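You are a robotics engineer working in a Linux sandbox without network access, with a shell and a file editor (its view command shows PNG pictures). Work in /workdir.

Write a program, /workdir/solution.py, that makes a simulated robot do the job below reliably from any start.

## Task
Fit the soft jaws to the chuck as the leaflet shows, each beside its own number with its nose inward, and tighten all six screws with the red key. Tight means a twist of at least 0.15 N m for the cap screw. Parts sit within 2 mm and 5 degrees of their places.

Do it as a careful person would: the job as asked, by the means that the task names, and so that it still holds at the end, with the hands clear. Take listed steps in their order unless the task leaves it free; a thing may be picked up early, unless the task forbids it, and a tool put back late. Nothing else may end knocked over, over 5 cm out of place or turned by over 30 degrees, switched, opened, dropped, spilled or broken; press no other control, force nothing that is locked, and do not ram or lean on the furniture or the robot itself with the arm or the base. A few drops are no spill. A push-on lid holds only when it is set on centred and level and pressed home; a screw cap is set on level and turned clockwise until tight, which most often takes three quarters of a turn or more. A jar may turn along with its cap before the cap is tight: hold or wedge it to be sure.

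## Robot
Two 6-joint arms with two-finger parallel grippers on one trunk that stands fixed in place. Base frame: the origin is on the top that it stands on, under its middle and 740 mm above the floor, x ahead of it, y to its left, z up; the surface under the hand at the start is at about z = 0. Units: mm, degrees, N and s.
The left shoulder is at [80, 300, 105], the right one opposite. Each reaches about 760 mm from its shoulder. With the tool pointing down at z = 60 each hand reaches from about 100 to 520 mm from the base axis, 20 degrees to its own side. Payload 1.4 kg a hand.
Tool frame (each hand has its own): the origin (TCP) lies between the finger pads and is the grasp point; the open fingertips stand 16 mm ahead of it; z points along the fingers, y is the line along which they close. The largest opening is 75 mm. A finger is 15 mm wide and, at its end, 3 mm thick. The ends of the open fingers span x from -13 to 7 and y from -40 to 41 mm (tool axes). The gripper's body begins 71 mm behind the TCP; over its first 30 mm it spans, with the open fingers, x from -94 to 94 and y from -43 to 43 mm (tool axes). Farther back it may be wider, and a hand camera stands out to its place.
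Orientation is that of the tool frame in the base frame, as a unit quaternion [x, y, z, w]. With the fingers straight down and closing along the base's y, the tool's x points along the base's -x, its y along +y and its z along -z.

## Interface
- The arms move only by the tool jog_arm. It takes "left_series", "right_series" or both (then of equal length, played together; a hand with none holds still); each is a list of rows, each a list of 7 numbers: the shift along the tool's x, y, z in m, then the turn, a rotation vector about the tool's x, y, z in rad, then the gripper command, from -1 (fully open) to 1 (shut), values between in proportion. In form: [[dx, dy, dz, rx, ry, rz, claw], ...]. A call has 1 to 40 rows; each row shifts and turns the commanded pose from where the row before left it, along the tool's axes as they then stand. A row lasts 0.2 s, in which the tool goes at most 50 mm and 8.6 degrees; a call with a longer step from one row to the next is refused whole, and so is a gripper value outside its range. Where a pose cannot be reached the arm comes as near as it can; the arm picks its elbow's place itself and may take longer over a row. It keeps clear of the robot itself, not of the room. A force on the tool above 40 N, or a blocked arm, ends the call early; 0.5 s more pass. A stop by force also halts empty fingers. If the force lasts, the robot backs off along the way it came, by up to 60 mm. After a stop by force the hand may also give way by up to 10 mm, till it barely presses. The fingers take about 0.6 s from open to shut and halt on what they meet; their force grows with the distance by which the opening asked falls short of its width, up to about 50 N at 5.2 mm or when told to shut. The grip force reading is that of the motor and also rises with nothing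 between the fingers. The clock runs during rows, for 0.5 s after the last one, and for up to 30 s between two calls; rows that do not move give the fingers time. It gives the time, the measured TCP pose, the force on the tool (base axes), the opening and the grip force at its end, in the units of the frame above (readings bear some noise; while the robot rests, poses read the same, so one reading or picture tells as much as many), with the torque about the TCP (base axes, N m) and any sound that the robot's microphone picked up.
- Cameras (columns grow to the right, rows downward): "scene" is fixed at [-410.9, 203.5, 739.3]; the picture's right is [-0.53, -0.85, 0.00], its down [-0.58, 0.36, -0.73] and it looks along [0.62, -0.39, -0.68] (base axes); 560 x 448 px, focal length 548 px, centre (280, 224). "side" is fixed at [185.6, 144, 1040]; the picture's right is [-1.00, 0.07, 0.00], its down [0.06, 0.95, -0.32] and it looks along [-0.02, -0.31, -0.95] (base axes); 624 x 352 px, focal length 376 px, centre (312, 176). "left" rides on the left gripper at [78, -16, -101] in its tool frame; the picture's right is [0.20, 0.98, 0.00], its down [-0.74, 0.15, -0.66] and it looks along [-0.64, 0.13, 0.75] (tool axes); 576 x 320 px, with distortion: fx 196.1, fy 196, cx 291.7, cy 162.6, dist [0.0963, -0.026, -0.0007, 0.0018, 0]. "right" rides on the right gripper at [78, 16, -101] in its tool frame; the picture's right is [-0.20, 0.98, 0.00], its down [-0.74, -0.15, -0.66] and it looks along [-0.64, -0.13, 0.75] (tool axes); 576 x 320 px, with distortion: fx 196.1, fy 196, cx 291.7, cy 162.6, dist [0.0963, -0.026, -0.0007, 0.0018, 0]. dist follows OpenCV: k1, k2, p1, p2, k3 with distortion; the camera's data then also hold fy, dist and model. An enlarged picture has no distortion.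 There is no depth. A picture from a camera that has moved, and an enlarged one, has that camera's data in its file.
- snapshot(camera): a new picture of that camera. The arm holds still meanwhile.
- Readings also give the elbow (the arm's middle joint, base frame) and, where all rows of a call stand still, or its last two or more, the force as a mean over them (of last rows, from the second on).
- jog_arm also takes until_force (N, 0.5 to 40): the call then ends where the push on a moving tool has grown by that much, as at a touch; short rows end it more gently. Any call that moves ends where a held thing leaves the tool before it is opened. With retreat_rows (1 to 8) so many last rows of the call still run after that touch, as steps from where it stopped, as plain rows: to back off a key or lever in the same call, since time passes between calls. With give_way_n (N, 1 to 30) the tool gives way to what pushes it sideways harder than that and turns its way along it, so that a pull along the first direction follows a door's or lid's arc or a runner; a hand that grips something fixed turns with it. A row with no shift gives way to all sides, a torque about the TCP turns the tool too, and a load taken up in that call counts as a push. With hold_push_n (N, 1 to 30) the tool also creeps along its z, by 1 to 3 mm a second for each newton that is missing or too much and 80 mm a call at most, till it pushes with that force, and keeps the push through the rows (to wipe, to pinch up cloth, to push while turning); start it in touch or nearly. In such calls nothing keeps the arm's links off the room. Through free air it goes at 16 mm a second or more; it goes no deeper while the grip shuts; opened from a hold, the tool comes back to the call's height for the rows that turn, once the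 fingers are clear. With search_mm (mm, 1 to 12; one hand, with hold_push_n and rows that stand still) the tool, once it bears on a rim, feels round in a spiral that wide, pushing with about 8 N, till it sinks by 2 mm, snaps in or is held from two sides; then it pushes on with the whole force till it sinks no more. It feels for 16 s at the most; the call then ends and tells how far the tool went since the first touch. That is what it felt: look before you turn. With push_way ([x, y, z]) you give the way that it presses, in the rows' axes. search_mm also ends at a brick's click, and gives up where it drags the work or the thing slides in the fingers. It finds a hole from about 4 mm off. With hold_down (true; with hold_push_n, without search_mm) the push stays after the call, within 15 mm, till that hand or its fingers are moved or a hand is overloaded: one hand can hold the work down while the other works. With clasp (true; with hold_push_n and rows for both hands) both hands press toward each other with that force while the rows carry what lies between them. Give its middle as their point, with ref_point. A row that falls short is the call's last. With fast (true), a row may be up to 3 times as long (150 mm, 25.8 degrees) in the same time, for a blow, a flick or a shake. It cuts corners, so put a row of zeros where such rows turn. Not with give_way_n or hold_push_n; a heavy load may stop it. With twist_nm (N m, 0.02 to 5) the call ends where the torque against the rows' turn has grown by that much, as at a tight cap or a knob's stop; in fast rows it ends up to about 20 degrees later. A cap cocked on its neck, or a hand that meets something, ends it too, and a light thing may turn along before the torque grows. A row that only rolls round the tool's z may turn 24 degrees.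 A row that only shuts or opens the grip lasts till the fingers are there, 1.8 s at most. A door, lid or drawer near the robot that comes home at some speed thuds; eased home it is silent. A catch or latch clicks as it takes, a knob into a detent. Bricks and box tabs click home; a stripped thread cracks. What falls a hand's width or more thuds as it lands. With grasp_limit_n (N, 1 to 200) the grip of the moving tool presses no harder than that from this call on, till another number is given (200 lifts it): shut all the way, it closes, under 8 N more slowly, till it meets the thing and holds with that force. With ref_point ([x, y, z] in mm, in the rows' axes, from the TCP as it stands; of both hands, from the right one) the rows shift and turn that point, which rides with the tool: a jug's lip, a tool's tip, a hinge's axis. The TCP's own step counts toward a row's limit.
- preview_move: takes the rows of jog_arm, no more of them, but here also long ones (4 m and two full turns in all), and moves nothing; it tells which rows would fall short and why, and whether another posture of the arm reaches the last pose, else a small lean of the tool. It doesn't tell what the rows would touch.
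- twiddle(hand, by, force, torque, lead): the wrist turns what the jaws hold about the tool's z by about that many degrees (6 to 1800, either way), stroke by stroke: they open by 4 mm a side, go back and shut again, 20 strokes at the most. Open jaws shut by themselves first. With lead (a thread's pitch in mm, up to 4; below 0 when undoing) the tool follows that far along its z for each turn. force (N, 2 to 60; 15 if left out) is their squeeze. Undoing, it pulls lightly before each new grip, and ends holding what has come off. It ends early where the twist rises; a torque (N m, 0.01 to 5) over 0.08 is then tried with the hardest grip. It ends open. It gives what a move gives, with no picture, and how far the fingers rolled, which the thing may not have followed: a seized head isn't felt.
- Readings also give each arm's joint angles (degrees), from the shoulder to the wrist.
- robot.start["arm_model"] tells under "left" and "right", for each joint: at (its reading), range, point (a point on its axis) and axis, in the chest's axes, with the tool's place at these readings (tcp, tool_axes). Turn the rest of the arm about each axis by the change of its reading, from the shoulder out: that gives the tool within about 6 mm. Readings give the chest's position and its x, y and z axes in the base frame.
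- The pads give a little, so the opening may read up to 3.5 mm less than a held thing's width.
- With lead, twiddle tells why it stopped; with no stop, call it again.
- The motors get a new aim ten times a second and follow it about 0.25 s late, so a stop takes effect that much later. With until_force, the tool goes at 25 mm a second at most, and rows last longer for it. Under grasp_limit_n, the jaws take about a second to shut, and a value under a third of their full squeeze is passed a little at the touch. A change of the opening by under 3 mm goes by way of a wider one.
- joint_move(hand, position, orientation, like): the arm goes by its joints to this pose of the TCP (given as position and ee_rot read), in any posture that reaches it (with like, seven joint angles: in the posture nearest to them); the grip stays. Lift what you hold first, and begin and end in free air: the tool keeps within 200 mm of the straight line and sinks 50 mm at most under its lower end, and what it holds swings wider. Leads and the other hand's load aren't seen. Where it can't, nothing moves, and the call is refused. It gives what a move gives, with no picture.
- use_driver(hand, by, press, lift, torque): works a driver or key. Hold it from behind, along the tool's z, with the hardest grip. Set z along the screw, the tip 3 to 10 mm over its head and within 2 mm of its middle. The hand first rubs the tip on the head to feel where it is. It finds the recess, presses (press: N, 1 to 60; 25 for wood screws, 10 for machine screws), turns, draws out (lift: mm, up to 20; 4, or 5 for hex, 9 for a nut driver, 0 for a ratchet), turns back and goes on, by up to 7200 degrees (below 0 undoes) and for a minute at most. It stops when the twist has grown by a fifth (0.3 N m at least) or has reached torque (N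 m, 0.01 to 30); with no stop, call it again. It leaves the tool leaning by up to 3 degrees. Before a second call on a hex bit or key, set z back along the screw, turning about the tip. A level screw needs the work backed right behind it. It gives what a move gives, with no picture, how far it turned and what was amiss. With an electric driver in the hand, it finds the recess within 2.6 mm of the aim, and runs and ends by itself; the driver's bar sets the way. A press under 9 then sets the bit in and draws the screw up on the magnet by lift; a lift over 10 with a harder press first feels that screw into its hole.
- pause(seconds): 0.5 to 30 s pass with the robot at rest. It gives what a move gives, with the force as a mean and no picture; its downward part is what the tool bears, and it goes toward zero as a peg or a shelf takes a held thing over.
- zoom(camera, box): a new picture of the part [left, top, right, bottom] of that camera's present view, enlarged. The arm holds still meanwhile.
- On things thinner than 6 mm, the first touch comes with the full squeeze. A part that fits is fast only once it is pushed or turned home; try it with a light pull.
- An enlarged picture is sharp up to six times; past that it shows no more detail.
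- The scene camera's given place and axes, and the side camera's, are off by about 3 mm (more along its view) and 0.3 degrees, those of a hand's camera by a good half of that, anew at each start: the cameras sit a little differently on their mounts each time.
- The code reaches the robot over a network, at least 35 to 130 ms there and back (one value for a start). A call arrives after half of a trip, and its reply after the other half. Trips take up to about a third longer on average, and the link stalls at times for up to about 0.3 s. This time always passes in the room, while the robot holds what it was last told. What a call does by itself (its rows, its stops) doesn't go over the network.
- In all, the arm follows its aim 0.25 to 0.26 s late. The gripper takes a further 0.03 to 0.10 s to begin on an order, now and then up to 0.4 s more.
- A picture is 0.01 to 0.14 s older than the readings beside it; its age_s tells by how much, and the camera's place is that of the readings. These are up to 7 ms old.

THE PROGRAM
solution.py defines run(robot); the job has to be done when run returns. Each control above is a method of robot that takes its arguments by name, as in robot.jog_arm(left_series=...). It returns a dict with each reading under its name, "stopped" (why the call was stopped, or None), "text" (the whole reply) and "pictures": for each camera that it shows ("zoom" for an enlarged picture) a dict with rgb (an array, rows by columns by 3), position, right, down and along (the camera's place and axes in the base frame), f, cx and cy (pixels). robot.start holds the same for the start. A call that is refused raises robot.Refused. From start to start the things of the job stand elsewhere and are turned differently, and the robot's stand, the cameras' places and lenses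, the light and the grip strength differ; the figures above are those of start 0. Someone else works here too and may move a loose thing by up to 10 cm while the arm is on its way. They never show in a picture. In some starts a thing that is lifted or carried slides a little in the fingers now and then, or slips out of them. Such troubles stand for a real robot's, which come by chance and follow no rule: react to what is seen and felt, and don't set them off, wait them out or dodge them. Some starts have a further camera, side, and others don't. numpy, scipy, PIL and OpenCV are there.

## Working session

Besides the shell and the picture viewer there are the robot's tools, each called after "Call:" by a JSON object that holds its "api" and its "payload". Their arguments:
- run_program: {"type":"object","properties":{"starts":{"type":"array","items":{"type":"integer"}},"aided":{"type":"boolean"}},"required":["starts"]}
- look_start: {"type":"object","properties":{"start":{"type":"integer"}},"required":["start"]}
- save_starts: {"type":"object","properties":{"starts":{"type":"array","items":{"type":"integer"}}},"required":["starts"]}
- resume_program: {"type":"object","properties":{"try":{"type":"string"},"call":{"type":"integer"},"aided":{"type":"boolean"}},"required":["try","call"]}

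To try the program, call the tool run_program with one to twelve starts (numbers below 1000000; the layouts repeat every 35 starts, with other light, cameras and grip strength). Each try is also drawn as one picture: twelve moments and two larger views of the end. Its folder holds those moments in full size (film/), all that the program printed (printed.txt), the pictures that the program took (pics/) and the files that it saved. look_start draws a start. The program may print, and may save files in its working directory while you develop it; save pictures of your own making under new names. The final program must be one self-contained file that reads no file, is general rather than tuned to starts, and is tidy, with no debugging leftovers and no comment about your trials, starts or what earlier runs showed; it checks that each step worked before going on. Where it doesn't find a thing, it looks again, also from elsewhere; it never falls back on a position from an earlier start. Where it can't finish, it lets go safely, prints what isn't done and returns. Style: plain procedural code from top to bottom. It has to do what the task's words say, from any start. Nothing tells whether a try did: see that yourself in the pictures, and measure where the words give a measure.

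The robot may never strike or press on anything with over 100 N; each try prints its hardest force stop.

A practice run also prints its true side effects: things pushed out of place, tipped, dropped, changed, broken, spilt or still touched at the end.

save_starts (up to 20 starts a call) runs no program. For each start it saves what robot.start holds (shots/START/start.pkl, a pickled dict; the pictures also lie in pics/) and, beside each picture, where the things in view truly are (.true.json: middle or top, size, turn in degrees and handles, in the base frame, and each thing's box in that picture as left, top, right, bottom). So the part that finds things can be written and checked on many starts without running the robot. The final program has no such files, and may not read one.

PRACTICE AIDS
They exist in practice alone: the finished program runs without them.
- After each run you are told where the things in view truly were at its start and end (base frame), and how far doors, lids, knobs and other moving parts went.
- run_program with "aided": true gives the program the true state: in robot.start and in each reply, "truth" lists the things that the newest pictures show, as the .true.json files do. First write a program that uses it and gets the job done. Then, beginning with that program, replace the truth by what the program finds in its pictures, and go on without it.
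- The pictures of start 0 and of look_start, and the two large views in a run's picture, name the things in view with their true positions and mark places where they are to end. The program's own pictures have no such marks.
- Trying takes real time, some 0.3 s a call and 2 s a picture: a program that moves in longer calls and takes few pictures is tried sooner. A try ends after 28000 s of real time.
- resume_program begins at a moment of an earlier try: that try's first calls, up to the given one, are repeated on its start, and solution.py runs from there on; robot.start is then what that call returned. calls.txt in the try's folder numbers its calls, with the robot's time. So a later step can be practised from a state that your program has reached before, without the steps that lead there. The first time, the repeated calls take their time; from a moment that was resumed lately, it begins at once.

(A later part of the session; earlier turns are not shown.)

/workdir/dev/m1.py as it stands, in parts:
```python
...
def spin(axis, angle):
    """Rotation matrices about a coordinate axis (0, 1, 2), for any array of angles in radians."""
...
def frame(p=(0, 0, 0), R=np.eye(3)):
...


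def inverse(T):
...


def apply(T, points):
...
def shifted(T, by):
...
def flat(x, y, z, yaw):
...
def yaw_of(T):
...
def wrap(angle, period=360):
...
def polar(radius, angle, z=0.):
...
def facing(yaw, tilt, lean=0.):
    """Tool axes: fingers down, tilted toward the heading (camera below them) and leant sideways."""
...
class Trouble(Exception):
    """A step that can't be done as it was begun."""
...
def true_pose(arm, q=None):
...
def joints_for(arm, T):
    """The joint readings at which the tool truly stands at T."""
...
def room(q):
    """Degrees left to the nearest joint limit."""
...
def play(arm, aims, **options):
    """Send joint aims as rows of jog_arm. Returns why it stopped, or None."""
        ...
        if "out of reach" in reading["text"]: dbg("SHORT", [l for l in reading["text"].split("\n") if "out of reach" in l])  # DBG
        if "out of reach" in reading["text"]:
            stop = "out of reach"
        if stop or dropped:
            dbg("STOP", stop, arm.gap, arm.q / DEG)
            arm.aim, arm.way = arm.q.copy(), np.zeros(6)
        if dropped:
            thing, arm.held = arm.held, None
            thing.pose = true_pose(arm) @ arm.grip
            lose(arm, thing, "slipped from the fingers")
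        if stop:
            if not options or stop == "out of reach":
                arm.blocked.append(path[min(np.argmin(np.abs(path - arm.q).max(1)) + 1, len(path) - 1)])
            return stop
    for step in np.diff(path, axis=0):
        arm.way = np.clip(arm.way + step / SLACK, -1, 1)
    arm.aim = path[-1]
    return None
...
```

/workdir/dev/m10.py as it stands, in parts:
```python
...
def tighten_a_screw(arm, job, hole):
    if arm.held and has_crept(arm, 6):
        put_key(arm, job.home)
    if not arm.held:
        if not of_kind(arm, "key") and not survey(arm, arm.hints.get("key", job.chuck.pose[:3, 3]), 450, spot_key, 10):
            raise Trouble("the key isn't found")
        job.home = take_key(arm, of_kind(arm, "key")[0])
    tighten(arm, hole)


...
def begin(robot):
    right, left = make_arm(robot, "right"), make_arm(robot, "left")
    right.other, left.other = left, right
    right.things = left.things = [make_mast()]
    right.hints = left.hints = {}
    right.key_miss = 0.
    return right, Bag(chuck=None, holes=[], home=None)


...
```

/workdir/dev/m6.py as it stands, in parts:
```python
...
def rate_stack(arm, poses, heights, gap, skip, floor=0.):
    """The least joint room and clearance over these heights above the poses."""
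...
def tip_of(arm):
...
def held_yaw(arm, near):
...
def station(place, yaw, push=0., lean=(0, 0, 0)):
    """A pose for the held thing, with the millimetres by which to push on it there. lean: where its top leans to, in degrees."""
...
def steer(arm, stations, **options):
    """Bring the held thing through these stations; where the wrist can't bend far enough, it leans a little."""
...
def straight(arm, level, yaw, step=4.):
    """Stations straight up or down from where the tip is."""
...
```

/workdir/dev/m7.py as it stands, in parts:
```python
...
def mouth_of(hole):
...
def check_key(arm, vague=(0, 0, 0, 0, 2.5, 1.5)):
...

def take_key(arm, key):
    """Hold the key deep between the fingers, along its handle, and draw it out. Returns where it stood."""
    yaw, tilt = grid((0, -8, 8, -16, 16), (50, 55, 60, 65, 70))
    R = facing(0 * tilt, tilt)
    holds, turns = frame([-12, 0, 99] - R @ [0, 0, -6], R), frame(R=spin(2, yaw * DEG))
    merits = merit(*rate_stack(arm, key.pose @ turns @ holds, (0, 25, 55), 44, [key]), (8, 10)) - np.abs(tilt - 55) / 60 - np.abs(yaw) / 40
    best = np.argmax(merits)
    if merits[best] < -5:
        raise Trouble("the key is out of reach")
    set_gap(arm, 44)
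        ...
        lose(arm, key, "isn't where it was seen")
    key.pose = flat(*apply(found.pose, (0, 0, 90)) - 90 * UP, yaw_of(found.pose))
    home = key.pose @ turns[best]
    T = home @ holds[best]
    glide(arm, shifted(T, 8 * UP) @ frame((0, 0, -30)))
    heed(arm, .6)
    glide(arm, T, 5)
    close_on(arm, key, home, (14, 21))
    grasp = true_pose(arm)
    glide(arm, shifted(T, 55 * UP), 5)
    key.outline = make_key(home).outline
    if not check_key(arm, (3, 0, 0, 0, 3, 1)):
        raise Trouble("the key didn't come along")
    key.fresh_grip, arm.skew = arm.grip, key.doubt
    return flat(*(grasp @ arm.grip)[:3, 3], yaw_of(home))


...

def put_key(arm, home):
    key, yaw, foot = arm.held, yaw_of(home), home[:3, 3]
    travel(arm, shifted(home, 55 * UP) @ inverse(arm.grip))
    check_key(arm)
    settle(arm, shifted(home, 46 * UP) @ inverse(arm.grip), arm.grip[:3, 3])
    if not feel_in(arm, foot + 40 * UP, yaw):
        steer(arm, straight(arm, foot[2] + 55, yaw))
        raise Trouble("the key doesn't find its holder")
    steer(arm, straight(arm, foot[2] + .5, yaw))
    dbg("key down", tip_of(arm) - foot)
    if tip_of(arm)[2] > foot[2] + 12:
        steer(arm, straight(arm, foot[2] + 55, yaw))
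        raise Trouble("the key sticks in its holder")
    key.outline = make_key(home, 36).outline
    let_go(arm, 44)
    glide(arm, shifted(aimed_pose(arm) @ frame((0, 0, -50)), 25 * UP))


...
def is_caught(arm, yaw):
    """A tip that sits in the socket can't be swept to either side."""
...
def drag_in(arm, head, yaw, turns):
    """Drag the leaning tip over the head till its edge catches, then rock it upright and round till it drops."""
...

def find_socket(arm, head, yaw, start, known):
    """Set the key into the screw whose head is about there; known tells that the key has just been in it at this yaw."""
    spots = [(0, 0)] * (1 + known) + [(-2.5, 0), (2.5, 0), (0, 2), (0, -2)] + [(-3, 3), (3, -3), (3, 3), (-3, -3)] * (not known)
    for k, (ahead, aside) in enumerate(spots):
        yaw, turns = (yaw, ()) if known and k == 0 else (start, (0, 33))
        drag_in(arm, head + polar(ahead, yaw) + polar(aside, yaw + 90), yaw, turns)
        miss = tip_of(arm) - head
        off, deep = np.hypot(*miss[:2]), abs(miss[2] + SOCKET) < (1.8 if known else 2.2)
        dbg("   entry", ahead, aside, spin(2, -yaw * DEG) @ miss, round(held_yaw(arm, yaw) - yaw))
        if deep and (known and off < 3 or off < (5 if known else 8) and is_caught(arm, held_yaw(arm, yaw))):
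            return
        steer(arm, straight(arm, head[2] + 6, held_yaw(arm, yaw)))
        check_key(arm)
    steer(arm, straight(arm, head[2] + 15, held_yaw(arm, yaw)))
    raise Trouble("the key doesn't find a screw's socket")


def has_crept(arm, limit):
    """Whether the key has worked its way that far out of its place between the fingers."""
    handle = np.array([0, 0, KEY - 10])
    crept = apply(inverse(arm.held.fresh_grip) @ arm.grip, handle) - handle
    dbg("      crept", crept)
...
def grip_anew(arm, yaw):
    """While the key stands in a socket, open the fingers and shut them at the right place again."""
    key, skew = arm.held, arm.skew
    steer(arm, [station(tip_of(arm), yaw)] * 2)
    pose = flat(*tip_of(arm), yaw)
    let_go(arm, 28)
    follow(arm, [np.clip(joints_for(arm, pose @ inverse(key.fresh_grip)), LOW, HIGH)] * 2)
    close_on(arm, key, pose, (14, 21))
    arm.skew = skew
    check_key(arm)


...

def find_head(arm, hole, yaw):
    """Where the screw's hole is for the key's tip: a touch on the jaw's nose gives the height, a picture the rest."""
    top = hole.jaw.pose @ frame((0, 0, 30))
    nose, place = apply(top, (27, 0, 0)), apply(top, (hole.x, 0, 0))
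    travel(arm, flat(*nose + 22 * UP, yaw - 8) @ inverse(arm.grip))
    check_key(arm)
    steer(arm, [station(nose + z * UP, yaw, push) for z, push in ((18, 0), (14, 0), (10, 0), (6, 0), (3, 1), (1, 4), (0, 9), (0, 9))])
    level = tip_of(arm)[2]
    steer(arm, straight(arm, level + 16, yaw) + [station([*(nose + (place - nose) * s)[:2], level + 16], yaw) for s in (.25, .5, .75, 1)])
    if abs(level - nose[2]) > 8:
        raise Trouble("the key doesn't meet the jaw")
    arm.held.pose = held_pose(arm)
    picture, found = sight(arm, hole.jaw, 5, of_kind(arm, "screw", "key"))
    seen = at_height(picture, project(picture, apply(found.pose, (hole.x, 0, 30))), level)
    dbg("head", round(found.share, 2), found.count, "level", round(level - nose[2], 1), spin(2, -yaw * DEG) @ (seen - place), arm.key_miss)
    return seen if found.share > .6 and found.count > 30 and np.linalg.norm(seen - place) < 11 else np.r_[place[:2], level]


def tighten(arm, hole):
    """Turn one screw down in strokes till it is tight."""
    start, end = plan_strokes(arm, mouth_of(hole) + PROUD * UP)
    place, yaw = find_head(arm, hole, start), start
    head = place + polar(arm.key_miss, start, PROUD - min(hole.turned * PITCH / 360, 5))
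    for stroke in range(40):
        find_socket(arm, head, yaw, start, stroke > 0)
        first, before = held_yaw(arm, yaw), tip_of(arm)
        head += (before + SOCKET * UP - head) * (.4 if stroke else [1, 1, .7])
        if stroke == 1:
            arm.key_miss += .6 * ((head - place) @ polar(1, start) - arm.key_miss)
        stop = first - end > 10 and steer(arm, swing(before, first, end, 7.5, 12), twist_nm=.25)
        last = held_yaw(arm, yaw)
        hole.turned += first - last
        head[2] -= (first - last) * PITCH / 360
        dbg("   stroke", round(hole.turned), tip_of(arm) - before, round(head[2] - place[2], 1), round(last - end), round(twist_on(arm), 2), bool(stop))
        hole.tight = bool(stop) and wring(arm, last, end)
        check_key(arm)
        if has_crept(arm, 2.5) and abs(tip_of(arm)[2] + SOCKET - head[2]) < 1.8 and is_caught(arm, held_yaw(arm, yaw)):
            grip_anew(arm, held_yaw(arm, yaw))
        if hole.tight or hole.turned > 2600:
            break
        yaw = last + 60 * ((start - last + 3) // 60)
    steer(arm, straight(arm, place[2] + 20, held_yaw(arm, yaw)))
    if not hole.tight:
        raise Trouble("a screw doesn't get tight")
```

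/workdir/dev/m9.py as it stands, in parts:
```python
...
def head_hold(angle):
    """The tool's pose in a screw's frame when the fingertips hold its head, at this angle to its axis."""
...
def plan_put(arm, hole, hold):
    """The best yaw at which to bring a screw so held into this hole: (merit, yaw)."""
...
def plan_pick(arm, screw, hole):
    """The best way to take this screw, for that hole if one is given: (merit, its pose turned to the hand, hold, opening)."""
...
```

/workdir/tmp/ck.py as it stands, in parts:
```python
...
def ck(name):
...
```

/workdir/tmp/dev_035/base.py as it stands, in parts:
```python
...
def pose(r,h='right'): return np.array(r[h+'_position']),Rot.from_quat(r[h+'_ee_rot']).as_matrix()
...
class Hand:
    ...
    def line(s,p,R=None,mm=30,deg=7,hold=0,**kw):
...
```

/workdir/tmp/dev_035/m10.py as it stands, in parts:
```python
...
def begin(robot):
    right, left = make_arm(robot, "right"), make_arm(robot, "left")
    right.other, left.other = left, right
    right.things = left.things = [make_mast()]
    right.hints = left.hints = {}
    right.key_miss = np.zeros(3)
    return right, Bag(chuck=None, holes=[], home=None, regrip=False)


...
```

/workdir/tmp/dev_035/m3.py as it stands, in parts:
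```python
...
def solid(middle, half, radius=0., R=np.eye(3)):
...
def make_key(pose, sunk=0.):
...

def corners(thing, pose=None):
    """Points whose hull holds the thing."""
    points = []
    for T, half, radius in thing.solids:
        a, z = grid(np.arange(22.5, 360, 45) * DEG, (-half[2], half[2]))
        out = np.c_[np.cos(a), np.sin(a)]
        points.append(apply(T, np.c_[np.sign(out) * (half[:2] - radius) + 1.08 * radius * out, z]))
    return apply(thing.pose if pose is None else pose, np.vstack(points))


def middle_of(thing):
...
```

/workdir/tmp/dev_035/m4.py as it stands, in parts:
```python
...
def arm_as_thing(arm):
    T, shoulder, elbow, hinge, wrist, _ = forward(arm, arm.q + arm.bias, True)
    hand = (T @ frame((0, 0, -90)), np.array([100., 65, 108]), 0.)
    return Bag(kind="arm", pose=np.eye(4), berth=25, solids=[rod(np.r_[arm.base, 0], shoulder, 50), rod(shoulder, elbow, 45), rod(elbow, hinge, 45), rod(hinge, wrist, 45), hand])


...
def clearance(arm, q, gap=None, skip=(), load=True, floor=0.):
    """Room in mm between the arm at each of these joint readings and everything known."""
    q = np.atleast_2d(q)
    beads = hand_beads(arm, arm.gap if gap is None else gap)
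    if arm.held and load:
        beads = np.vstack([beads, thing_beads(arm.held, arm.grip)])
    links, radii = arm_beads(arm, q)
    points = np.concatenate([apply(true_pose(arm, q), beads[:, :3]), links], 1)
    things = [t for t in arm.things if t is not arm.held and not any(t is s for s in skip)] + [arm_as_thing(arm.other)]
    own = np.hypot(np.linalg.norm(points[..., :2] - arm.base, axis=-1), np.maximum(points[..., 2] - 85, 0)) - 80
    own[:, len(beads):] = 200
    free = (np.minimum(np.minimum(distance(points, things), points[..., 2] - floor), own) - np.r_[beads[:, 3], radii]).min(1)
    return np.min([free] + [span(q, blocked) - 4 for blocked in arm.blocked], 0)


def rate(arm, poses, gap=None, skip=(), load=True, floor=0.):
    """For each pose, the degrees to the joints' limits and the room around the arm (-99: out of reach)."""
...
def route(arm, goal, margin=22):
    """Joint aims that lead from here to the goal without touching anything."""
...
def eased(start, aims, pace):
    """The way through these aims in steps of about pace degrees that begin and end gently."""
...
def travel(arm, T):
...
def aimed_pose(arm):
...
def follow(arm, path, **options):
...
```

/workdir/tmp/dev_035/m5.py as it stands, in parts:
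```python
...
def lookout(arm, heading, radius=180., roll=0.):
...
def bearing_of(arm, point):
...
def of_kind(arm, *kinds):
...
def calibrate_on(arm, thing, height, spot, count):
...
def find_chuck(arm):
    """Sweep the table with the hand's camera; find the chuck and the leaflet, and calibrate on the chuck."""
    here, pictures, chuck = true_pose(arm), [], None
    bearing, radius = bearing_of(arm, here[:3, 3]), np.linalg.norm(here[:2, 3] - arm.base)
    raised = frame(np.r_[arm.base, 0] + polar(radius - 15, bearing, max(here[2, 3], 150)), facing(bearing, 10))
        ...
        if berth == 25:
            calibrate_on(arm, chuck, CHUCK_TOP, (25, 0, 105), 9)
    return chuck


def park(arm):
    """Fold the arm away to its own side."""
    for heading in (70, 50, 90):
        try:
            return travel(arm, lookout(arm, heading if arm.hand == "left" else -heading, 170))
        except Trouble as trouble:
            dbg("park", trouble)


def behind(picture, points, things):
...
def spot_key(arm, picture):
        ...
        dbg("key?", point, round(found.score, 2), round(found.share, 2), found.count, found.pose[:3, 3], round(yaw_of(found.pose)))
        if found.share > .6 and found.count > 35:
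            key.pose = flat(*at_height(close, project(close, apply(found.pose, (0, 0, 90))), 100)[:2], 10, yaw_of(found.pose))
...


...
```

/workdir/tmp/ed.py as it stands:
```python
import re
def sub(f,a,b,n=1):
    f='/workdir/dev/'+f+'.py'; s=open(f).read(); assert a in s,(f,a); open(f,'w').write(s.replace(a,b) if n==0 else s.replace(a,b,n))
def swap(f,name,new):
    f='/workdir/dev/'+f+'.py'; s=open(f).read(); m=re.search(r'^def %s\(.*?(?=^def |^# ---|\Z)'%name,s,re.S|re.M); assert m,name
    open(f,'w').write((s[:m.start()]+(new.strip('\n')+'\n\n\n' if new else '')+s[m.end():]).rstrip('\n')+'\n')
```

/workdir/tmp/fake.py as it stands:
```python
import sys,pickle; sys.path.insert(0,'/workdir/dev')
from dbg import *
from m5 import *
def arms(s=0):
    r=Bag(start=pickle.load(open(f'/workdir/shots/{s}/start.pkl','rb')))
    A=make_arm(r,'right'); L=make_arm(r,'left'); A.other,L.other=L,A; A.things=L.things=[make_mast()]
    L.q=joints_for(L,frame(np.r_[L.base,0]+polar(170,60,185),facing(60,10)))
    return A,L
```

```bash
cd /workdir; cat runs/040_start46/dbg.txt | cut -c1-100 | sed 's/ gap.*//'
```

```text
key hover 0.0 55.0 0.9655172413793104 112 [ 4.39  3.83 -5.14 -0.9   0.48 -0.25] [1.14 0.17 0.23 0.11
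grasp key 17.3 55.0
in hand 0.88 76 [-0.05 -1.34 -1.87 -0.98  3.19  0.14]
plan strokes 120 2.9646578217876645
in hand 0.73 62 [ 1.39  0.11 -0.29  0.32  1.28  0.83]
      crept [ 1.39 -0.44 -0.29]
plan strokes 120 2.6499874544777082
in hand 0.74 64 [-1.38  0.2   0.21 -0.17  0.23  0.22]
head 0.0 0 level -2.9 [ 3.8  -0.45 -2.92] 0.0
   entry 0 0 [-3.24  1.68 -3.47] -34
      hold [-1.3 -0.   0.3] 1.3
   stroke 86 [-1.98  2.24  0.62] 7.0 0 0.03 False
in hand 0.85 71 [-0.43  0.74 -0.27  0.69  1.12  0.16]
      crept [-0.42 -0.4  -0.36]
   entry 0 0 [-1.47 -0.92 -4.59] 0
   stroke 206 [-3.68  4.01  1.07] 6.4 1 0.01 False
in hand 0.84 70 [-0.85  0.15 -0.32  0.08  1.31  0.1 ]
      crept [-1.27 -0.38 -0.68]
   entry 0 0 [-1.05 -0.49 -4.28] 0
   stroke 327 [-3.53  3.84  1.16] 6.0 0 0.03 False
in hand 0.86 71 [-0.58  0.11 -0.33  0.09  1.46  0.07]
      crept [-1.85 -0.42 -1.01]
   entry 0 0 [-0.96 -0.27 -4.29] 0
   stroke 446 [-4.09  4.51  1.03] 5.6 1 0.02 False
in hand 0.86 71 [-0.72  0.05 -0.28  0.04  1.71  0.07]
      crept [-2.57 -0.44 -1.3 ]
   entry 0 0 [-0.46 -0.32 -4.23] 0
   stroke 567 [-3.71  4.33  1.2 ] 5.2 0 0.04 False
in hand 0.87 71 [-0.67  0.07 -0.27  0.04  1.86  0.08]
      crept [-3.25 -0.43 -1.57]
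   entry 0 0 [-0.02 -0.23 -4.18] 0
   stroke 687 [-3.67  4.18  0.96] 4.9 1 0.04 False
in hand 0.89 73 [-0.67  0.03 -0.31 -0.    1.97  0.07]
      crept [-3.92 -0.38 -1.88]
      hold [-0.8  0.9 -0.5] 1.3
grasp key 17.3 55.6
in hand 0.82 69 [-0.3   0.46 -0.03  0.33  2.05  0.25]
   entry 0 0 [-0.24 -0.5  -4.42] 0
   stroke 807 [-3.32  3.34  1.13] 4.4 0 0.03 False
in hand 0.89 74 [-0.78  0.71 -0.31  0.34  2.16  0.26]
      crept [-1.42 -0.48 -1.67]
   entry 0 0 [ 0.02 -0.12 -4.26] 0
   stroke 927 [-4.17  3.9   1.09] 4.0 1 0.04 False
in hand 0.89 74 [-0.62  0.28 -0.3   0.17  2.22  0.18]
      crept [-2.04 -0.49 -1.98]
   entry 0 0 [ 0.49  0.42 -4.16] 0
   stroke 1048 [-3.44  3.97  1.14] 3.6 0 0.01 False
in hand 0.84 70 [-0.81  0.16 -0.2  -0.05  1.73  0.07]
      crept [-2.85 -0.24 -2.18]
      hold [-0.   1.6 -1. ] 1.9
grasp key 17.2 55.2
in hand 0.79 67 [ 0.95 -0.1  -0.75 -0.14 -0.19 -0.2 ]
   entry 0 0 [ 1.06 -0.38 -4.24] 1
   stroke 1168 [-2.53  2.48  1.12] 3.2 0 0.06 False
in hand 0.77 71 [-0.48  0.29  0.31 -0.31 -2.9  -0.95]
      crept [-0.08  0.9   0.24]
   entry 0 0 [ 1.26 -0.03 -3.76] 1
   stroke 1289 [-2.2   2.47  1.12] 3.0 1 0.04 False
in hand 0.78 66 [-0.61  0.32 -0.52  0.38 -1.23 -0.84]
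      crept [-0.69  0.55 -0.29]
   entry 0 0 [ 0.04 -0.04 -3.91] 0
   stroke 1409 [-1.75  2.04  1.2 ] 2.8 1 0.3 False
in hand 0.87 73 [-0.1   0.17 -0.57  0.79  3.45  0.6 ]
      crept [ 0.88 -0.65 -0.87]
   entry 0 0 [ 0.52  0.1  -4.33] 0
STOP stopped in row 3 (right hand): the torque grew by the amount asked; the commanded pose is now t
   stroke 1414 [-0.14  1.29  0.31] 2.7 116 -0.03 True
   wring 3 -0.01
   wring 6 0.36
in hand 0.89 74 [-0.28  0.38 -0.46  0.01  0.93 -0.07]
      crept [ 0.59 -0.29 -1.32]
```

```bash
cd /workdir; cat tmp/lg.py | head -40; cd tmp; python lg.py 040_start46 "t=='jaw' or (t=='key' and c in (517,518,582,586,590))" 3
```

```text
from fake import *
import sys
def logs(run):
    out=[]
    with open('/workdir/runs/'+run+'/log.pkl','rb') as f:
        while True:
            try: out.append(pickle.load(f))
            except EOFError: return out
def unpack(e):
    p=Bag(**vars(e['pic'])); p.rgb=np.ascontiguousarray(cv2.imdecode(p.rgb,1)[...,::-1]); p.hidden=cv2.imdecode(p.hidden,0); p.blurs={}; return p
def show(sel,cols=3):
    mont([draw(unpack(e),[(e['pose'],e['outline'])] if e['outline'] is not None else [],text='%d %s %.2f'%(e['call'],e['tag'],e.get('share',0)),gamma=.75) for e in sel],'/workdir/tmp/a.jpg',cols,min(576,1750//cols))
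if __name__=='__main__':
    # usage: lg.py RUN "cond on c (call), t (tag), s (share)" cols
    sel=[e for e in logs(sys.argv[1]) if eval(sys.argv[2],dict(c=e['call'],t=e['tag'],s=e.get('share',0)))]
    print(len(sel)); show(sel[:20],int(sys.argv[3]) if len(sys.argv)>3 else 3)
2
```

View /workdir/tmp/a.jpg

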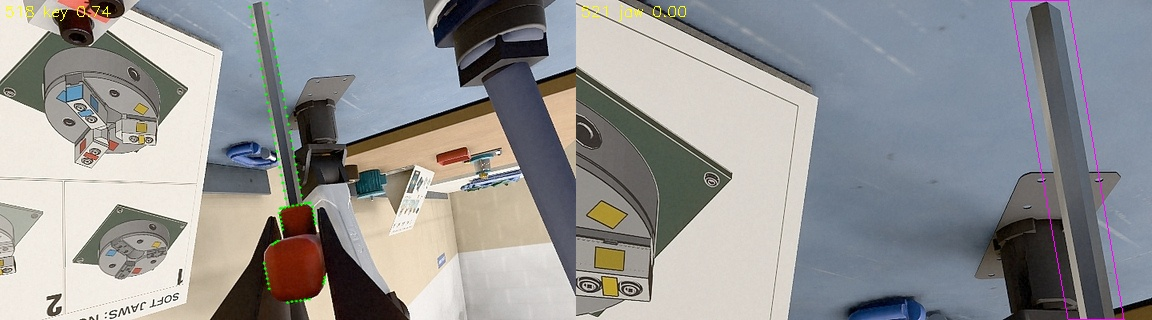

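```bash
cd /workdir; python - <<'E'
import sys; sys.path.insert(0,'tmp')
from ed import *
swap('m7','find_head','''
def touch_jaw(arm, hole, yaw):
    """Touch the jaw's nose with the key and go on over the hole. Returns the hole's mouth at the height that was felt."""
    nose, place = apply(hole.jaw.pose, (27, 0, 30)) + arm.key_miss, mouth_of(hole) + arm.key_miss
    yaw += min(bearing_of(arm, nose) - bearing_of(arm, place), 0) - 4
    travel(arm, flat(*nose + 22 * UP, yaw - 5) @ inverse(arm.grip))
    check_key(arm)
    steer(arm, [station(nose + z * UP, yaw, push) for z, push in ((18, 0), (14, 0), (10, 0), (6, 0), (3, 1), (1, 4), (0, 9), (0, 9))])
    level = tip_of(arm)[2]
    dbg("touch", spin(2, -yaw * DEG) @ (tip_of(arm) - nose), arm.key_miss)
    steer(arm, straight(arm, level + 14, yaw) + [station([*(nose + (place - nose) * s)[:2], level + 14], yaw) for s in (.25, .5, .75, 1)])
    if abs(level - nose[2]) > 8:
        raise Trouble("the key doesn't meet the jaw")
    return np.r_[place[:2], level]
''')
sub('m7','find_head(arm, hole, start)','touch_jaw(arm, hole, start)')
sub('m7','place + polar(arm.key_miss, start, PROUD - min(hole.turned * PITCH / 360, 5))','place + (PROUD - min(hole.turned * PITCH / 360, 5)) * UP')
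sub('m7','''        if stroke == 1:
            arm.key_miss += .6 * ((head - place) @ polar(1, start) - arm.key_miss)
''','''        if stroke == 2:
            arm.key_miss = arm.key_miss + .7 * (head - place) * [1, 1, 0]
''')
sub('m10','right.key_miss = 0.','right.key_miss = np.zeros(3)')
swap('m7','find_socket','''
def find_socket(arm, head, yaw, start, known):
    """Set the key into the screw whose head is about there; known tells that the key has just been in it at this yaw."""
    spots = [(0, 0)] * (1 + known) + [(0, 2.2), (0, -2.2), (-3, 0), (3, 0)] + [(-3, 3.5), (3, -3.5), (3, 3.5), (-3, -3.5)] * (not known)
    caught = None
    for k in range(len(spots) + 1):
        yaw, turns = (yaw, ()) if known and k == 0 else (start, (0, 33))
        if caught is None and not spots:
            break
        drag_in(arm, head + (spin(2, yaw * DEG) @ [*spots.pop(0), 0] if caught is None else caught), yaw, turns)
        miss = tip_of(arm) - head
        off, deep = np.hypot(*miss[:2]), abs(miss[2] + SOCKET) < (1.8 if known else 2.2)
        dbg("   entry", k, caught is not None, spin(2, -yaw * DEG) @ miss, round(held_yaw(arm, yaw) - yaw))
        if deep and (known and off < 3 or off < (5 if known else 8) and is_caught(arm, held_yaw(arm, yaw))):
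            return
        caught = miss * [1, 1, 0] if caught is None and turns and -3 < miss[2] < -.3 else None
        steer(arm, straight(arm, head[2] + 6, held_yaw(arm, yaw)))
        check_key(arm)
    steer(arm, straight(arm, head[2] + 15, held_yaw(arm, yaw)))
    raise Trouble("the key doesn't find a screw's socket")
''')
sub('m7','''    follow(arm, [np.clip(joints_for(arm, pose @ inverse(key.fresh_grip)), LOW, HIGH)] * 2)
''','''    goal = joints_for(arm, pose @ inverse(key.fresh_grip))
    follow(arm, [np.clip(goal, LOW, HIGH)] * 2)
    follow(arm, [np.clip(2 * goal - arm.q, LOW, HIGH)] * 2)
''')
sub('m7','''    grasp = true_pose(arm)
    glide(arm, shifted(T, 55 * UP), 5)
    key.outline = make_key(home).outline
    if not check_key(arm, (3, 0, 0, 0, 3, 1)):
        raise Trouble("the key didn't come along")
    key.fresh_grip, arm.skew = arm.grip, key.doubt
    return flat(*(grasp @ arm.grip)[:3, 3], yaw_of(home))
''','''    grasp, key.home, key.fresh_grip, key.outline = true_pose(arm), home, arm.grip, make_key(home).outline
    glide(arm, shifted(T, 55 * UP), 5)
    if check_key(arm, (3, 0, 0, 0, 3, 1)):
        arm.skew = key.doubt
        if not has_crept(arm, 5):
            key.home, key.fresh_grip = flat(*(grasp @ arm.grip)[:3, 3], yaw_of(home)), arm.grip
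''')
sub('m7',' and draw it out. Returns where it stood."""',' and draw it out."""')
sub('m7','''def put_key(arm, home):
    key, yaw, foot = arm.held, yaw_of(home), home[:3, 3]
''','''def put_key(arm):
    key, home = arm.held, arm.held.home
    yaw, foot = yaw_of(home), home[:3, 3]
''')
sub('m10','put_key(arm, job.home)','put_key(arm)',0)
sub('m10','job.home = take_key','take_key')
sub('m10',', home=None','')
sub('m10','has_crept(arm, 6)','has_crept(arm, 7)')
# drops
sub('m1','''            thing.pose = true_pose(arm) @ arm.grip
''','''            thing.pose, arm.claw = true_pose(arm) @ arm.grip, -.2
            play(arm, [arm.aim] * 2)
''')
swap('m4','glide','''
def glide(arm, T, step=8.):
    if follow(arm, line(arm, aimed_pose(arm), T, step)):
        raise Trouble("the " + arm.hand + " hand is held up")


def withdraw(arm):
    """Raise the hand out of the reach of what lies on the table."""
    T = true_pose(arm)
    path = line(arm, T, shifted(T, np.clip(130 - T[2, 3], 0, 50) * UP), 8)
    follow(arm, path[room(path) > -1]) if (room(path) > -1).any() else None
''')
sub('m4',"0)) - 80","0)) - 92")
sub('m4','berth=25, solids=[rod(np.r_[arm.base, 0], shoulder, 50)','berth=32, solids=[rod(np.r_[arm.base, 0], shoulder, 62)')
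sub('m5','found.share > .6 and found.count > 35:','found.share > .76 and found.count > 55:')
swap('m5','park','''
def park(arm):
    """Fold the arm, then swing it away to its own side."""
    side, folded = 1 if arm.hand == "left" else -1, lookout(arm, arm.q[0] / DEG, 170)
    if side * arm.q[0] < 60 * DEG and rate(arm, folded[None], floor=arm.floor)[1][0] > 5:
        travel(arm, folded)
        play(arm, eased(arm.aim, route(arm, joints_for(arm, lookout(arm, side * 85, 170))), 12))
    travel(arm, lookout(arm, side * 100, 230))
''')
sub('m3','def corners(','''def make_wall(chuck, leaflet):
    """The chuck's plate lies square on the bench, whose wall is behind the leaflet."""
    yaw = yaw_of(leaflet.pose) + wrap(yaw_of(chuck.pose) - yaw_of(leaflet.pose), 90)
    return Bag(kind="wall", pose=flat(*chuck.pose[:2, 3], 0, yaw), solids=[solid((0, 540, 400), (1200, 100, 400))])


def corners(''')
sub('m5','''            calibrate_on(arm, chuck, CHUCK_TOP, (25, 0, 105), 9)
''','''            calibrate_on(arm, chuck, CHUCK_TOP, (25, 0, 105), 9)
    arm.things.append(make_wall(chuck, leaflet))
''')
E
grep -h "^calibrated 1\|^leaflet" runs/0[23]*/printed.txt | awk '/calibrated/{c=$NF; p=$(NF-4)" "$(NF-3)} /leaflet/{if(c!="")print p, substr(c,1,6), substr($NF,1,6); c=""}' | sort -u | cut -c1-60 | head -30
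cat > tmp/k4.py <<'E'
from ck import *
import time
A,job=ck('035_start62/s8')
loose=[s for s in of_kind(A,'screw') if not s.placed]
print(job.chuck.pose[:3,3],yaw_of(job.chuck.pose),[(b.pose[:3,3],yaw_of(b.pose)) for b in of_kind(A,'block')])
for s in loose:
    print(middle_of(s),s.pose[:3,2],'bearing',bearing_of(A,middle_of(s)),np.linalg.norm(middle_of(s)[:2]-A.base), 'chuck frame',apply(inverse(job.chuck.pose),apply(s.pose,[[0,0,0],[0,0,31]])).round(),'block',apply(inverse(of_kind(A,'block')[0].pose),apply(s.pose,[[0,0,0],[0,0,31]])).round())
E
cd tmp; python k4.py
```

```text
247.34 -104.32 46.076 -41.99
247.81 -104.39 45.932 -40.84
247.91 -104.6 45.886 -41.99
260.03 -141.15 45.071 -54.00
260.21 -141.2 45.122 -54.48
356.09 -143.93 45.250 -41.99
356.35 -144.09 45.192 -41.99
356.56 -144.23 45.150 -40.02
428.14 -208.51 45.725 -167.9
428.31 -208.75 45.651 -43.98
[ 428.31 -208.75   55.5 ] 45.65164889554187 [(array([ 579.65, -366.41,    0.  ]), np.float64(136.413357273391))]
[ 554.6  -277.71    4.62] [0.99 0.13 0.06] bearing 2.580718527553544 495.09926471774673 chuck frame [[  25. -128.  -52.]
 [  50. -147.  -50.]] block [[ 90. -33.   4.]
 [ 71. -57.   5.]]
[ 548.33 -252.05    4.72] [ 0.74 -0.67  0.09] bearing 5.607891385448304 490.6764707917638 chuck frame [[  52.  -99.  -52.]
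 [  53. -130.  -50.]] block [[119. -61.   3.]
 [ 88. -62.   6.]]
```

```bash
cd /workdir; cat >> tmp/k4.py <<'E'
hole=[h for h in job.holes if not h.screw][0]
for berth in (0,-3,-5):
  for s in loose: s.berth=berth
  for s in loose:
    for h in (hole,None):
        t=time.time(); m,pose,hold,gap=plan_pick(A,s,h)
        print(berth,h is None,round(m,2),None if pose is None else (round(np.arcsin(hold[0,2])/DEG),hold[2,2].round(2),gap,(joints_for(A,pose@hold)/DEG).round()),round(time.time()-t,1))
s=loose[1]
for angle in (40,50,60,70,80,90,100,-40,-50,-60,-70,-80,-90,-100):
    hold=head_hold(angle); tools=s.pose@frame(R=spin(2,np.arange(0,360,7.5)*DEG))@hold
    k=np.argmin(tools[:,2,2]+2*np.abs(tools[:,2,1]))
    print(angle,[ (round(a[0]),round(b[0])) for a,b in [rate(A,shifted(tools[k:k+1],h*UP),21,[s],False,-4) for h in (0,40)]],(joints_for(A,tools[k])/DEG).round(),who(A,joints_for(A,tools[k]),21,[s]), [round(plan_put(A,h,hold)[0],1) for h in job.holes])
E
cd tmp; python k4.py | tail -n +4
```

```text
 [ 71. -57.   5.]]
[ 548.33 -252.05    4.72] [ 0.74 -0.67  0.09] bearing 5.607891385448304 490.6764707917638 chuck frame [[  52.  -99.  -52.]
 [  53. -130.  -50.]] block [[119. -61.   3.]
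 [ 88. -62.   6.]]
0 False -5.0 None 0.3
0 True -5.0 None 0.2
0 False -5.0 None 0.3
0 True -5.0 None 0.3
-3 False -5.0 None 0.3
-3 True -5.0 None 0.1
-3 False -5.0 None 0.3
-3 True -5.0 None 0.3
-5 False -5.0 None 0.2
-5 True -5.0 None 0.1
-5 False -5.0 None 0.2
-5 True -5.0 None 0.3
40 [(-99, -99), (-99, -99)] [ -6.  85.  13. 122. -22.  27.] {'chuck1': -29, 'jaw3': 5, 'block4': -11, 'screw7': 13, 'screw8': 15, 'screw11': 11, 'jaw12': 51, 'jaw13': 41} [np.float64(1.3), np.float64(1.3), np.float64(1.4), np.float64(1.4), np.float64(1.9), np.float64(1.9)]
50 [(-99, -99), (-99, -99)] [ -5.  82.  13. 116. -18.  31.] {'chuck1': -22, 'jaw3': 7, 'block4': -20, 'screw7': 20, 'screw8': 15, 'screw11': 1, 'jaw12': 46, 'jaw13': 31} [np.float64(1.3), np.float64(1.3), np.float64(1.4), np.float64(1.4), np.float64(1.9), np.float64(1.9)]
60 [(-99, -99), (-99, -99)] [ -4.  79.  13. 109. -13.  35.] {'chuck1': -13, 'jaw3': 13, 'block4': -16, 'screw7': 27, 'screw8': 19, 'screw9': 59, 'screw11': 0, 'jaw12': 44, 'jaw13': 22} [np.float64(1.3), np.float64(1.3), np.float64(1.4), np.float64(1.4), np.float64(1.9), np.float64(1.9)]
70 [(-99, -99), (-99, -99)] [ -2.  77.  13. 103.  -7.  39.] {'chuck1': -6, 'jaw3': 22, 'block4': -12, 'screw7': 38, 'screw8': 28, 'screw11': -1, 'jaw12': 45, 'jaw13': 16} [np.float64(1.3), np.float64(1.3), np.float64(1.4), np.float64(1.4), np.float64(1.8), np.float64(1.8)]
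80 [(-99, -99), (-99, -99)] [-0. 74. 13. 98. -1. 42.] {'chuck1': 7, 'jaw3': 30, 'block4': -5, 'screw7': 54, 'screw8': 40, 'screw11': 4, 'jaw12': 51, 'jaw13': 11} [np.float64(1.2), np.float64(1.2), np.float64(1.3), np.float64(1.2), np.float64(1.7), np.float64(1.8)]
90 [(-99, -99), (-99, -99)] [ 2. 73. 13. 92.  6. 44.] {'chuck1': 26, 'jaw3': 44, 'block4': -5, 'screw8': 56, 'screw11': 0, 'jaw13': 5} [np.float64(-9.1), np.float64(-9.1), np.float64(-9.1), np.float64(-9.1), np.float64(-9.1), np.float64(-9.1)]
100 [(19, -17), (8, 20)] [ 5. 54. 50. 68. 13. 46.] {'chuck1': 8, 'jaw3': 42, 'block4': -2, 'screw8': 58, 'screw11': 2, 'jaw12': 51, 'jaw13': -17} [np.float64(-9.1), np.float64(-9.1), np.float64(-9.1), np.float64(-9.1), np.float64(-9.1), np.float64(-9.1)]
-40 [(-99, -99), (-99, -99)] [  -2.   79.   13.  127.  -25. -150.] {'chuck1': -29, 'jaw3': -21, 'block4': -34, 'screw7': -18, 'screw8': -6, 'screw11': 29, 'jaw12': 42, 'jaw13': 19} [np.float64(-9.1), np.float64(1.1), np.float64(1.1), np.float64(1.1), np.float64(1.6), np.float64(1.6)]
-50 [(-99, -99), (-99, -99)] [  -1.   76.   13.  120.  -20. -144.] {'chuck1': -19, 'jaw3': -11, 'block4': -7, 'screw7': -6, 'screw8': 2, 'screw11': 23, 'jaw12': 46, 'jaw13': 24} [np.float64(-9.1), np.float64(1.1), np.float64(1.1), np.float64(1.1), np.float64(1.6), np.float64(1.6)]
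-60 [(-99, -99), (-99, -99)] [   2.   74.   13.  113.  -15. -139.] {'chuck1': -11, 'jaw3': 4, 'block4': 20, 'screw7': 12, 'screw8': 13, 'screw11': 15, 'jaw12': 56, 'jaw13': 31} [np.float64(-9.1), np.float64(1.2), np.float64(-9.1), np.float64(1.2), np.float64(-9.1), np.float64(1.6)]
-70 [(-99, -99), (-99, -99)] [   4.   73.   13.  106.   -8. -135.] {'chuck1': 3, 'jaw3': 22, 'block4': 9, 'key5': 57, 'screw7': 32, 'screw8': 29, 'screw11': 3, 'jaw13': 36} [np.float64(-9.1), np.float64(1.1), np.float64(-9.1), np.float64(0.9), np.float64(-9.1), np.float64(-9.1)]
-80 [(-15, -99), (-15, -99)] [   7.   54.   50.   82.   -1. -131.] {'chuck1': -5, 'jaw3': 18, 'block4': 10, 'screw7': 33, 'screw8': 25, 'screw11': 3, 'jaw12': 55, 'jaw13': 24} [np.float64(-9.1), np.float64(0.3), np.float64(-9.1), np.float64(-9.1), np.float64(-9.1), np.float64(-9.1)]
-90 [(-12, -99), (-12, -99)] [  10.   46.   67.   67.    6. -128.] {'chuck1': -18, 'jaw3': 11, 'block4': 10, 'screw7': 37, 'screw8': 23, 'screw11': 3, 'jaw12': 44, 'jaw13': 11} [np.float64(-9.1), np.float64(-9.1), np.float64(-9.1), np.float64(-9.1), np.float64(-9.1), np.float64(-9.1)]
-100 [(-10, -99), (-10, -99)] [  13.   40.   79.   54.   15. -126.] {'chuck1': -33, 'jaw3': 7, 'block4': 10, 'screw7': 36, 'screw8': 23, 'screw11': 3, 'jaw12': 36, 'jaw13': 3} [np.float64(-9.1), np.float64(-9.1), np.float64(-9.1), np.float64(-9.1), np.float64(-9.1), np.float64(-9.1)]
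```

```bash
cd /workdir; python - <<'E'
import sys; sys.path.insert(0,'tmp')
from ed import *
swap('m9','head_hold','''
def head_hold(angle, askew=0):
    """The tool's pose in a screw's frame when the fingertips hold its head, at this angle to its axis."""
    R = facing(0, angle) @ spin(2, askew * DEG)
    return frame([0, 0, 31.5] - R @ [0, 0, 11], R)
''')
E
cat > tmp/k4.py <<'E'
from ck import *
import time
A,job=ck('035_start62/s8')
loose=[s for s in of_kind(A,'screw') if not s.placed]
for s in loose: s.berth=-4
for nojaw in (0,1):
 if nojaw: A.things[:]=[t for t in A.things if not getattr(t,'placed',0)]
 for s in loose:
  for askew in (0,15,-15,30,-30,40,-40):
    best=(-99,)
    for angle in list(range(60,141,10))+list(range(-140,-59,10)):
        hold=head_hold(angle,askew); tools=s.pose@frame(R=spin(2,np.arange(0,360,7.5)*DEG))@hold
        sp,fr=rate_stack(A,tools,(0,40),24,[s],-4); m=np.minimum(sp,fr); k=np.argmax(m)
        if m[k]>best[0]: best=(round(m[k],1),angle,round(sp[k]),round(fr[k]),tools[k,2,1].round(2),(joints_for(A,tools[k])/DEG).round())
    print(nojaw,askew,best)
E
cd tmp; python k4.py | sed 's/np.float64//g; s/array//'
```

```text
0 0 ((-11.7), 110, 29, -12, (0.38), ([ -6.,  48.,  64.,  49., -24.,  -6.]))
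0 15 ((-8.3), 100, 12, -8, (-0.31), ([ 9., 56., 49., 64., 25., 13.]))
0 -15 ((-7.6), 100, 4, -8, (0.07), ([  1.,  57.,  44.,  68.,  -7., -20.]))
0 30 ((-7.6), 100, 12, -8, (0.01), ([ 3., 54., 49., 64.,  9., 24.]))
0 -30 ((-2.2), 100, 13, -2, (-0.23), ([  8.,  54.,  51.,  63.,  10., -31.]))
0 40 ((-9.2), 100, 14, -9, (0.05), ([ 2., 53., 52., 63.,  8., 33.]))
0 -40 ((-0.9), 100, 14, -1, (-0.15), ([  6.,  52.,  53.,  63.,   2., -42.]))
0 0 ((-7.0), 90, 3, -7, (0.13), ([ 0., 57., 45., 72.,  0., 42.]))
0 15 ((-2.4), 90, 8, -2, (0.15), ([-1., 54., 51., 68.,  0., 56.]))
0 -15 ((-4.2), 90, 16, -4, (0.23), ([-1., 51., 55., 61., -6., 27.]))
0 30 ((1.8), 110, 3, 2, (-0.02), ([10., 55., 49., 74., 31., 79.]))
0 -30 ((-8.9), 70, 4, -9, (0.62), ([ -8.,  63.,  41.,  71., -37.,  -3.]))
0 40 ((1.9), 100, 4, 2, (0.06), ([ 5., 53., 52., 73., 18., 86.]))
0 -40 ((-8.6), 80, 40, -9, (0.56), ([ -8.,  45.,  76.,  39., -38.,  -4.]))
1 0 ((-6.6), 100, 12, -7, (-0.38), ([11., 57., 47., 64., 25., -1.]))
1 15 ((-6.2), 100, 12, -6, (-0.31), ([ 9., 56., 49., 64., 25., 13.]))
1 -15 ((-3.4), 100, 13, -3, (-0.54), ([ 14.,  59.,  48.,  64.,  33., -14.]))
1 30 ((-7.0), 100, 13, -7, (-0.11), ([ 6., 54., 51., 63., 17., 25.]))
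1 -30 ((-1.1), 100, 14, -1, (-0.34), ([ 10.,  55.,  51.,  63.,  18., -30.]))
1 40 ((-8.8), 100, 15, -9, (-0.05), ([ 5., 52., 54., 62., 16., 34.]))
1 -40 ((-0.9), 100, 14, -1, (-0.15), ([  6.,  52.,  53.,  63.,   2., -42.]))
1 0 ((-2.0), 100, 8, -2, (0.0), ([ 5., 54., 50., 68., 13., 46.]))
1 15 ((0.3), 100, 12, 0, (0.07), ([ 4., 50., 56., 65., 13., 60.]))
1 -15 ((-1.3), 100, 4, -1, (-0.07), ([ 6., 57., 45., 71., 13., 32.]))
1 30 ((1.8), 110, 3, 2, (-0.02), ([10., 55., 49., 74., 31., 79.]))
1 -30 ((-0.6), 100, 18, -1, (-0.01), ([ 5., 50., 58., 59.,  8., 16.]))
1 40 ((1.9), 100, 4, 2, (0.06), ([ 5., 53., 52., 73., 18., 86.]))
1 -40 ((-0.6), 100, 18, -1, (-0.06), ([ 6., 50., 57., 59.,  8.,  7.]))
```

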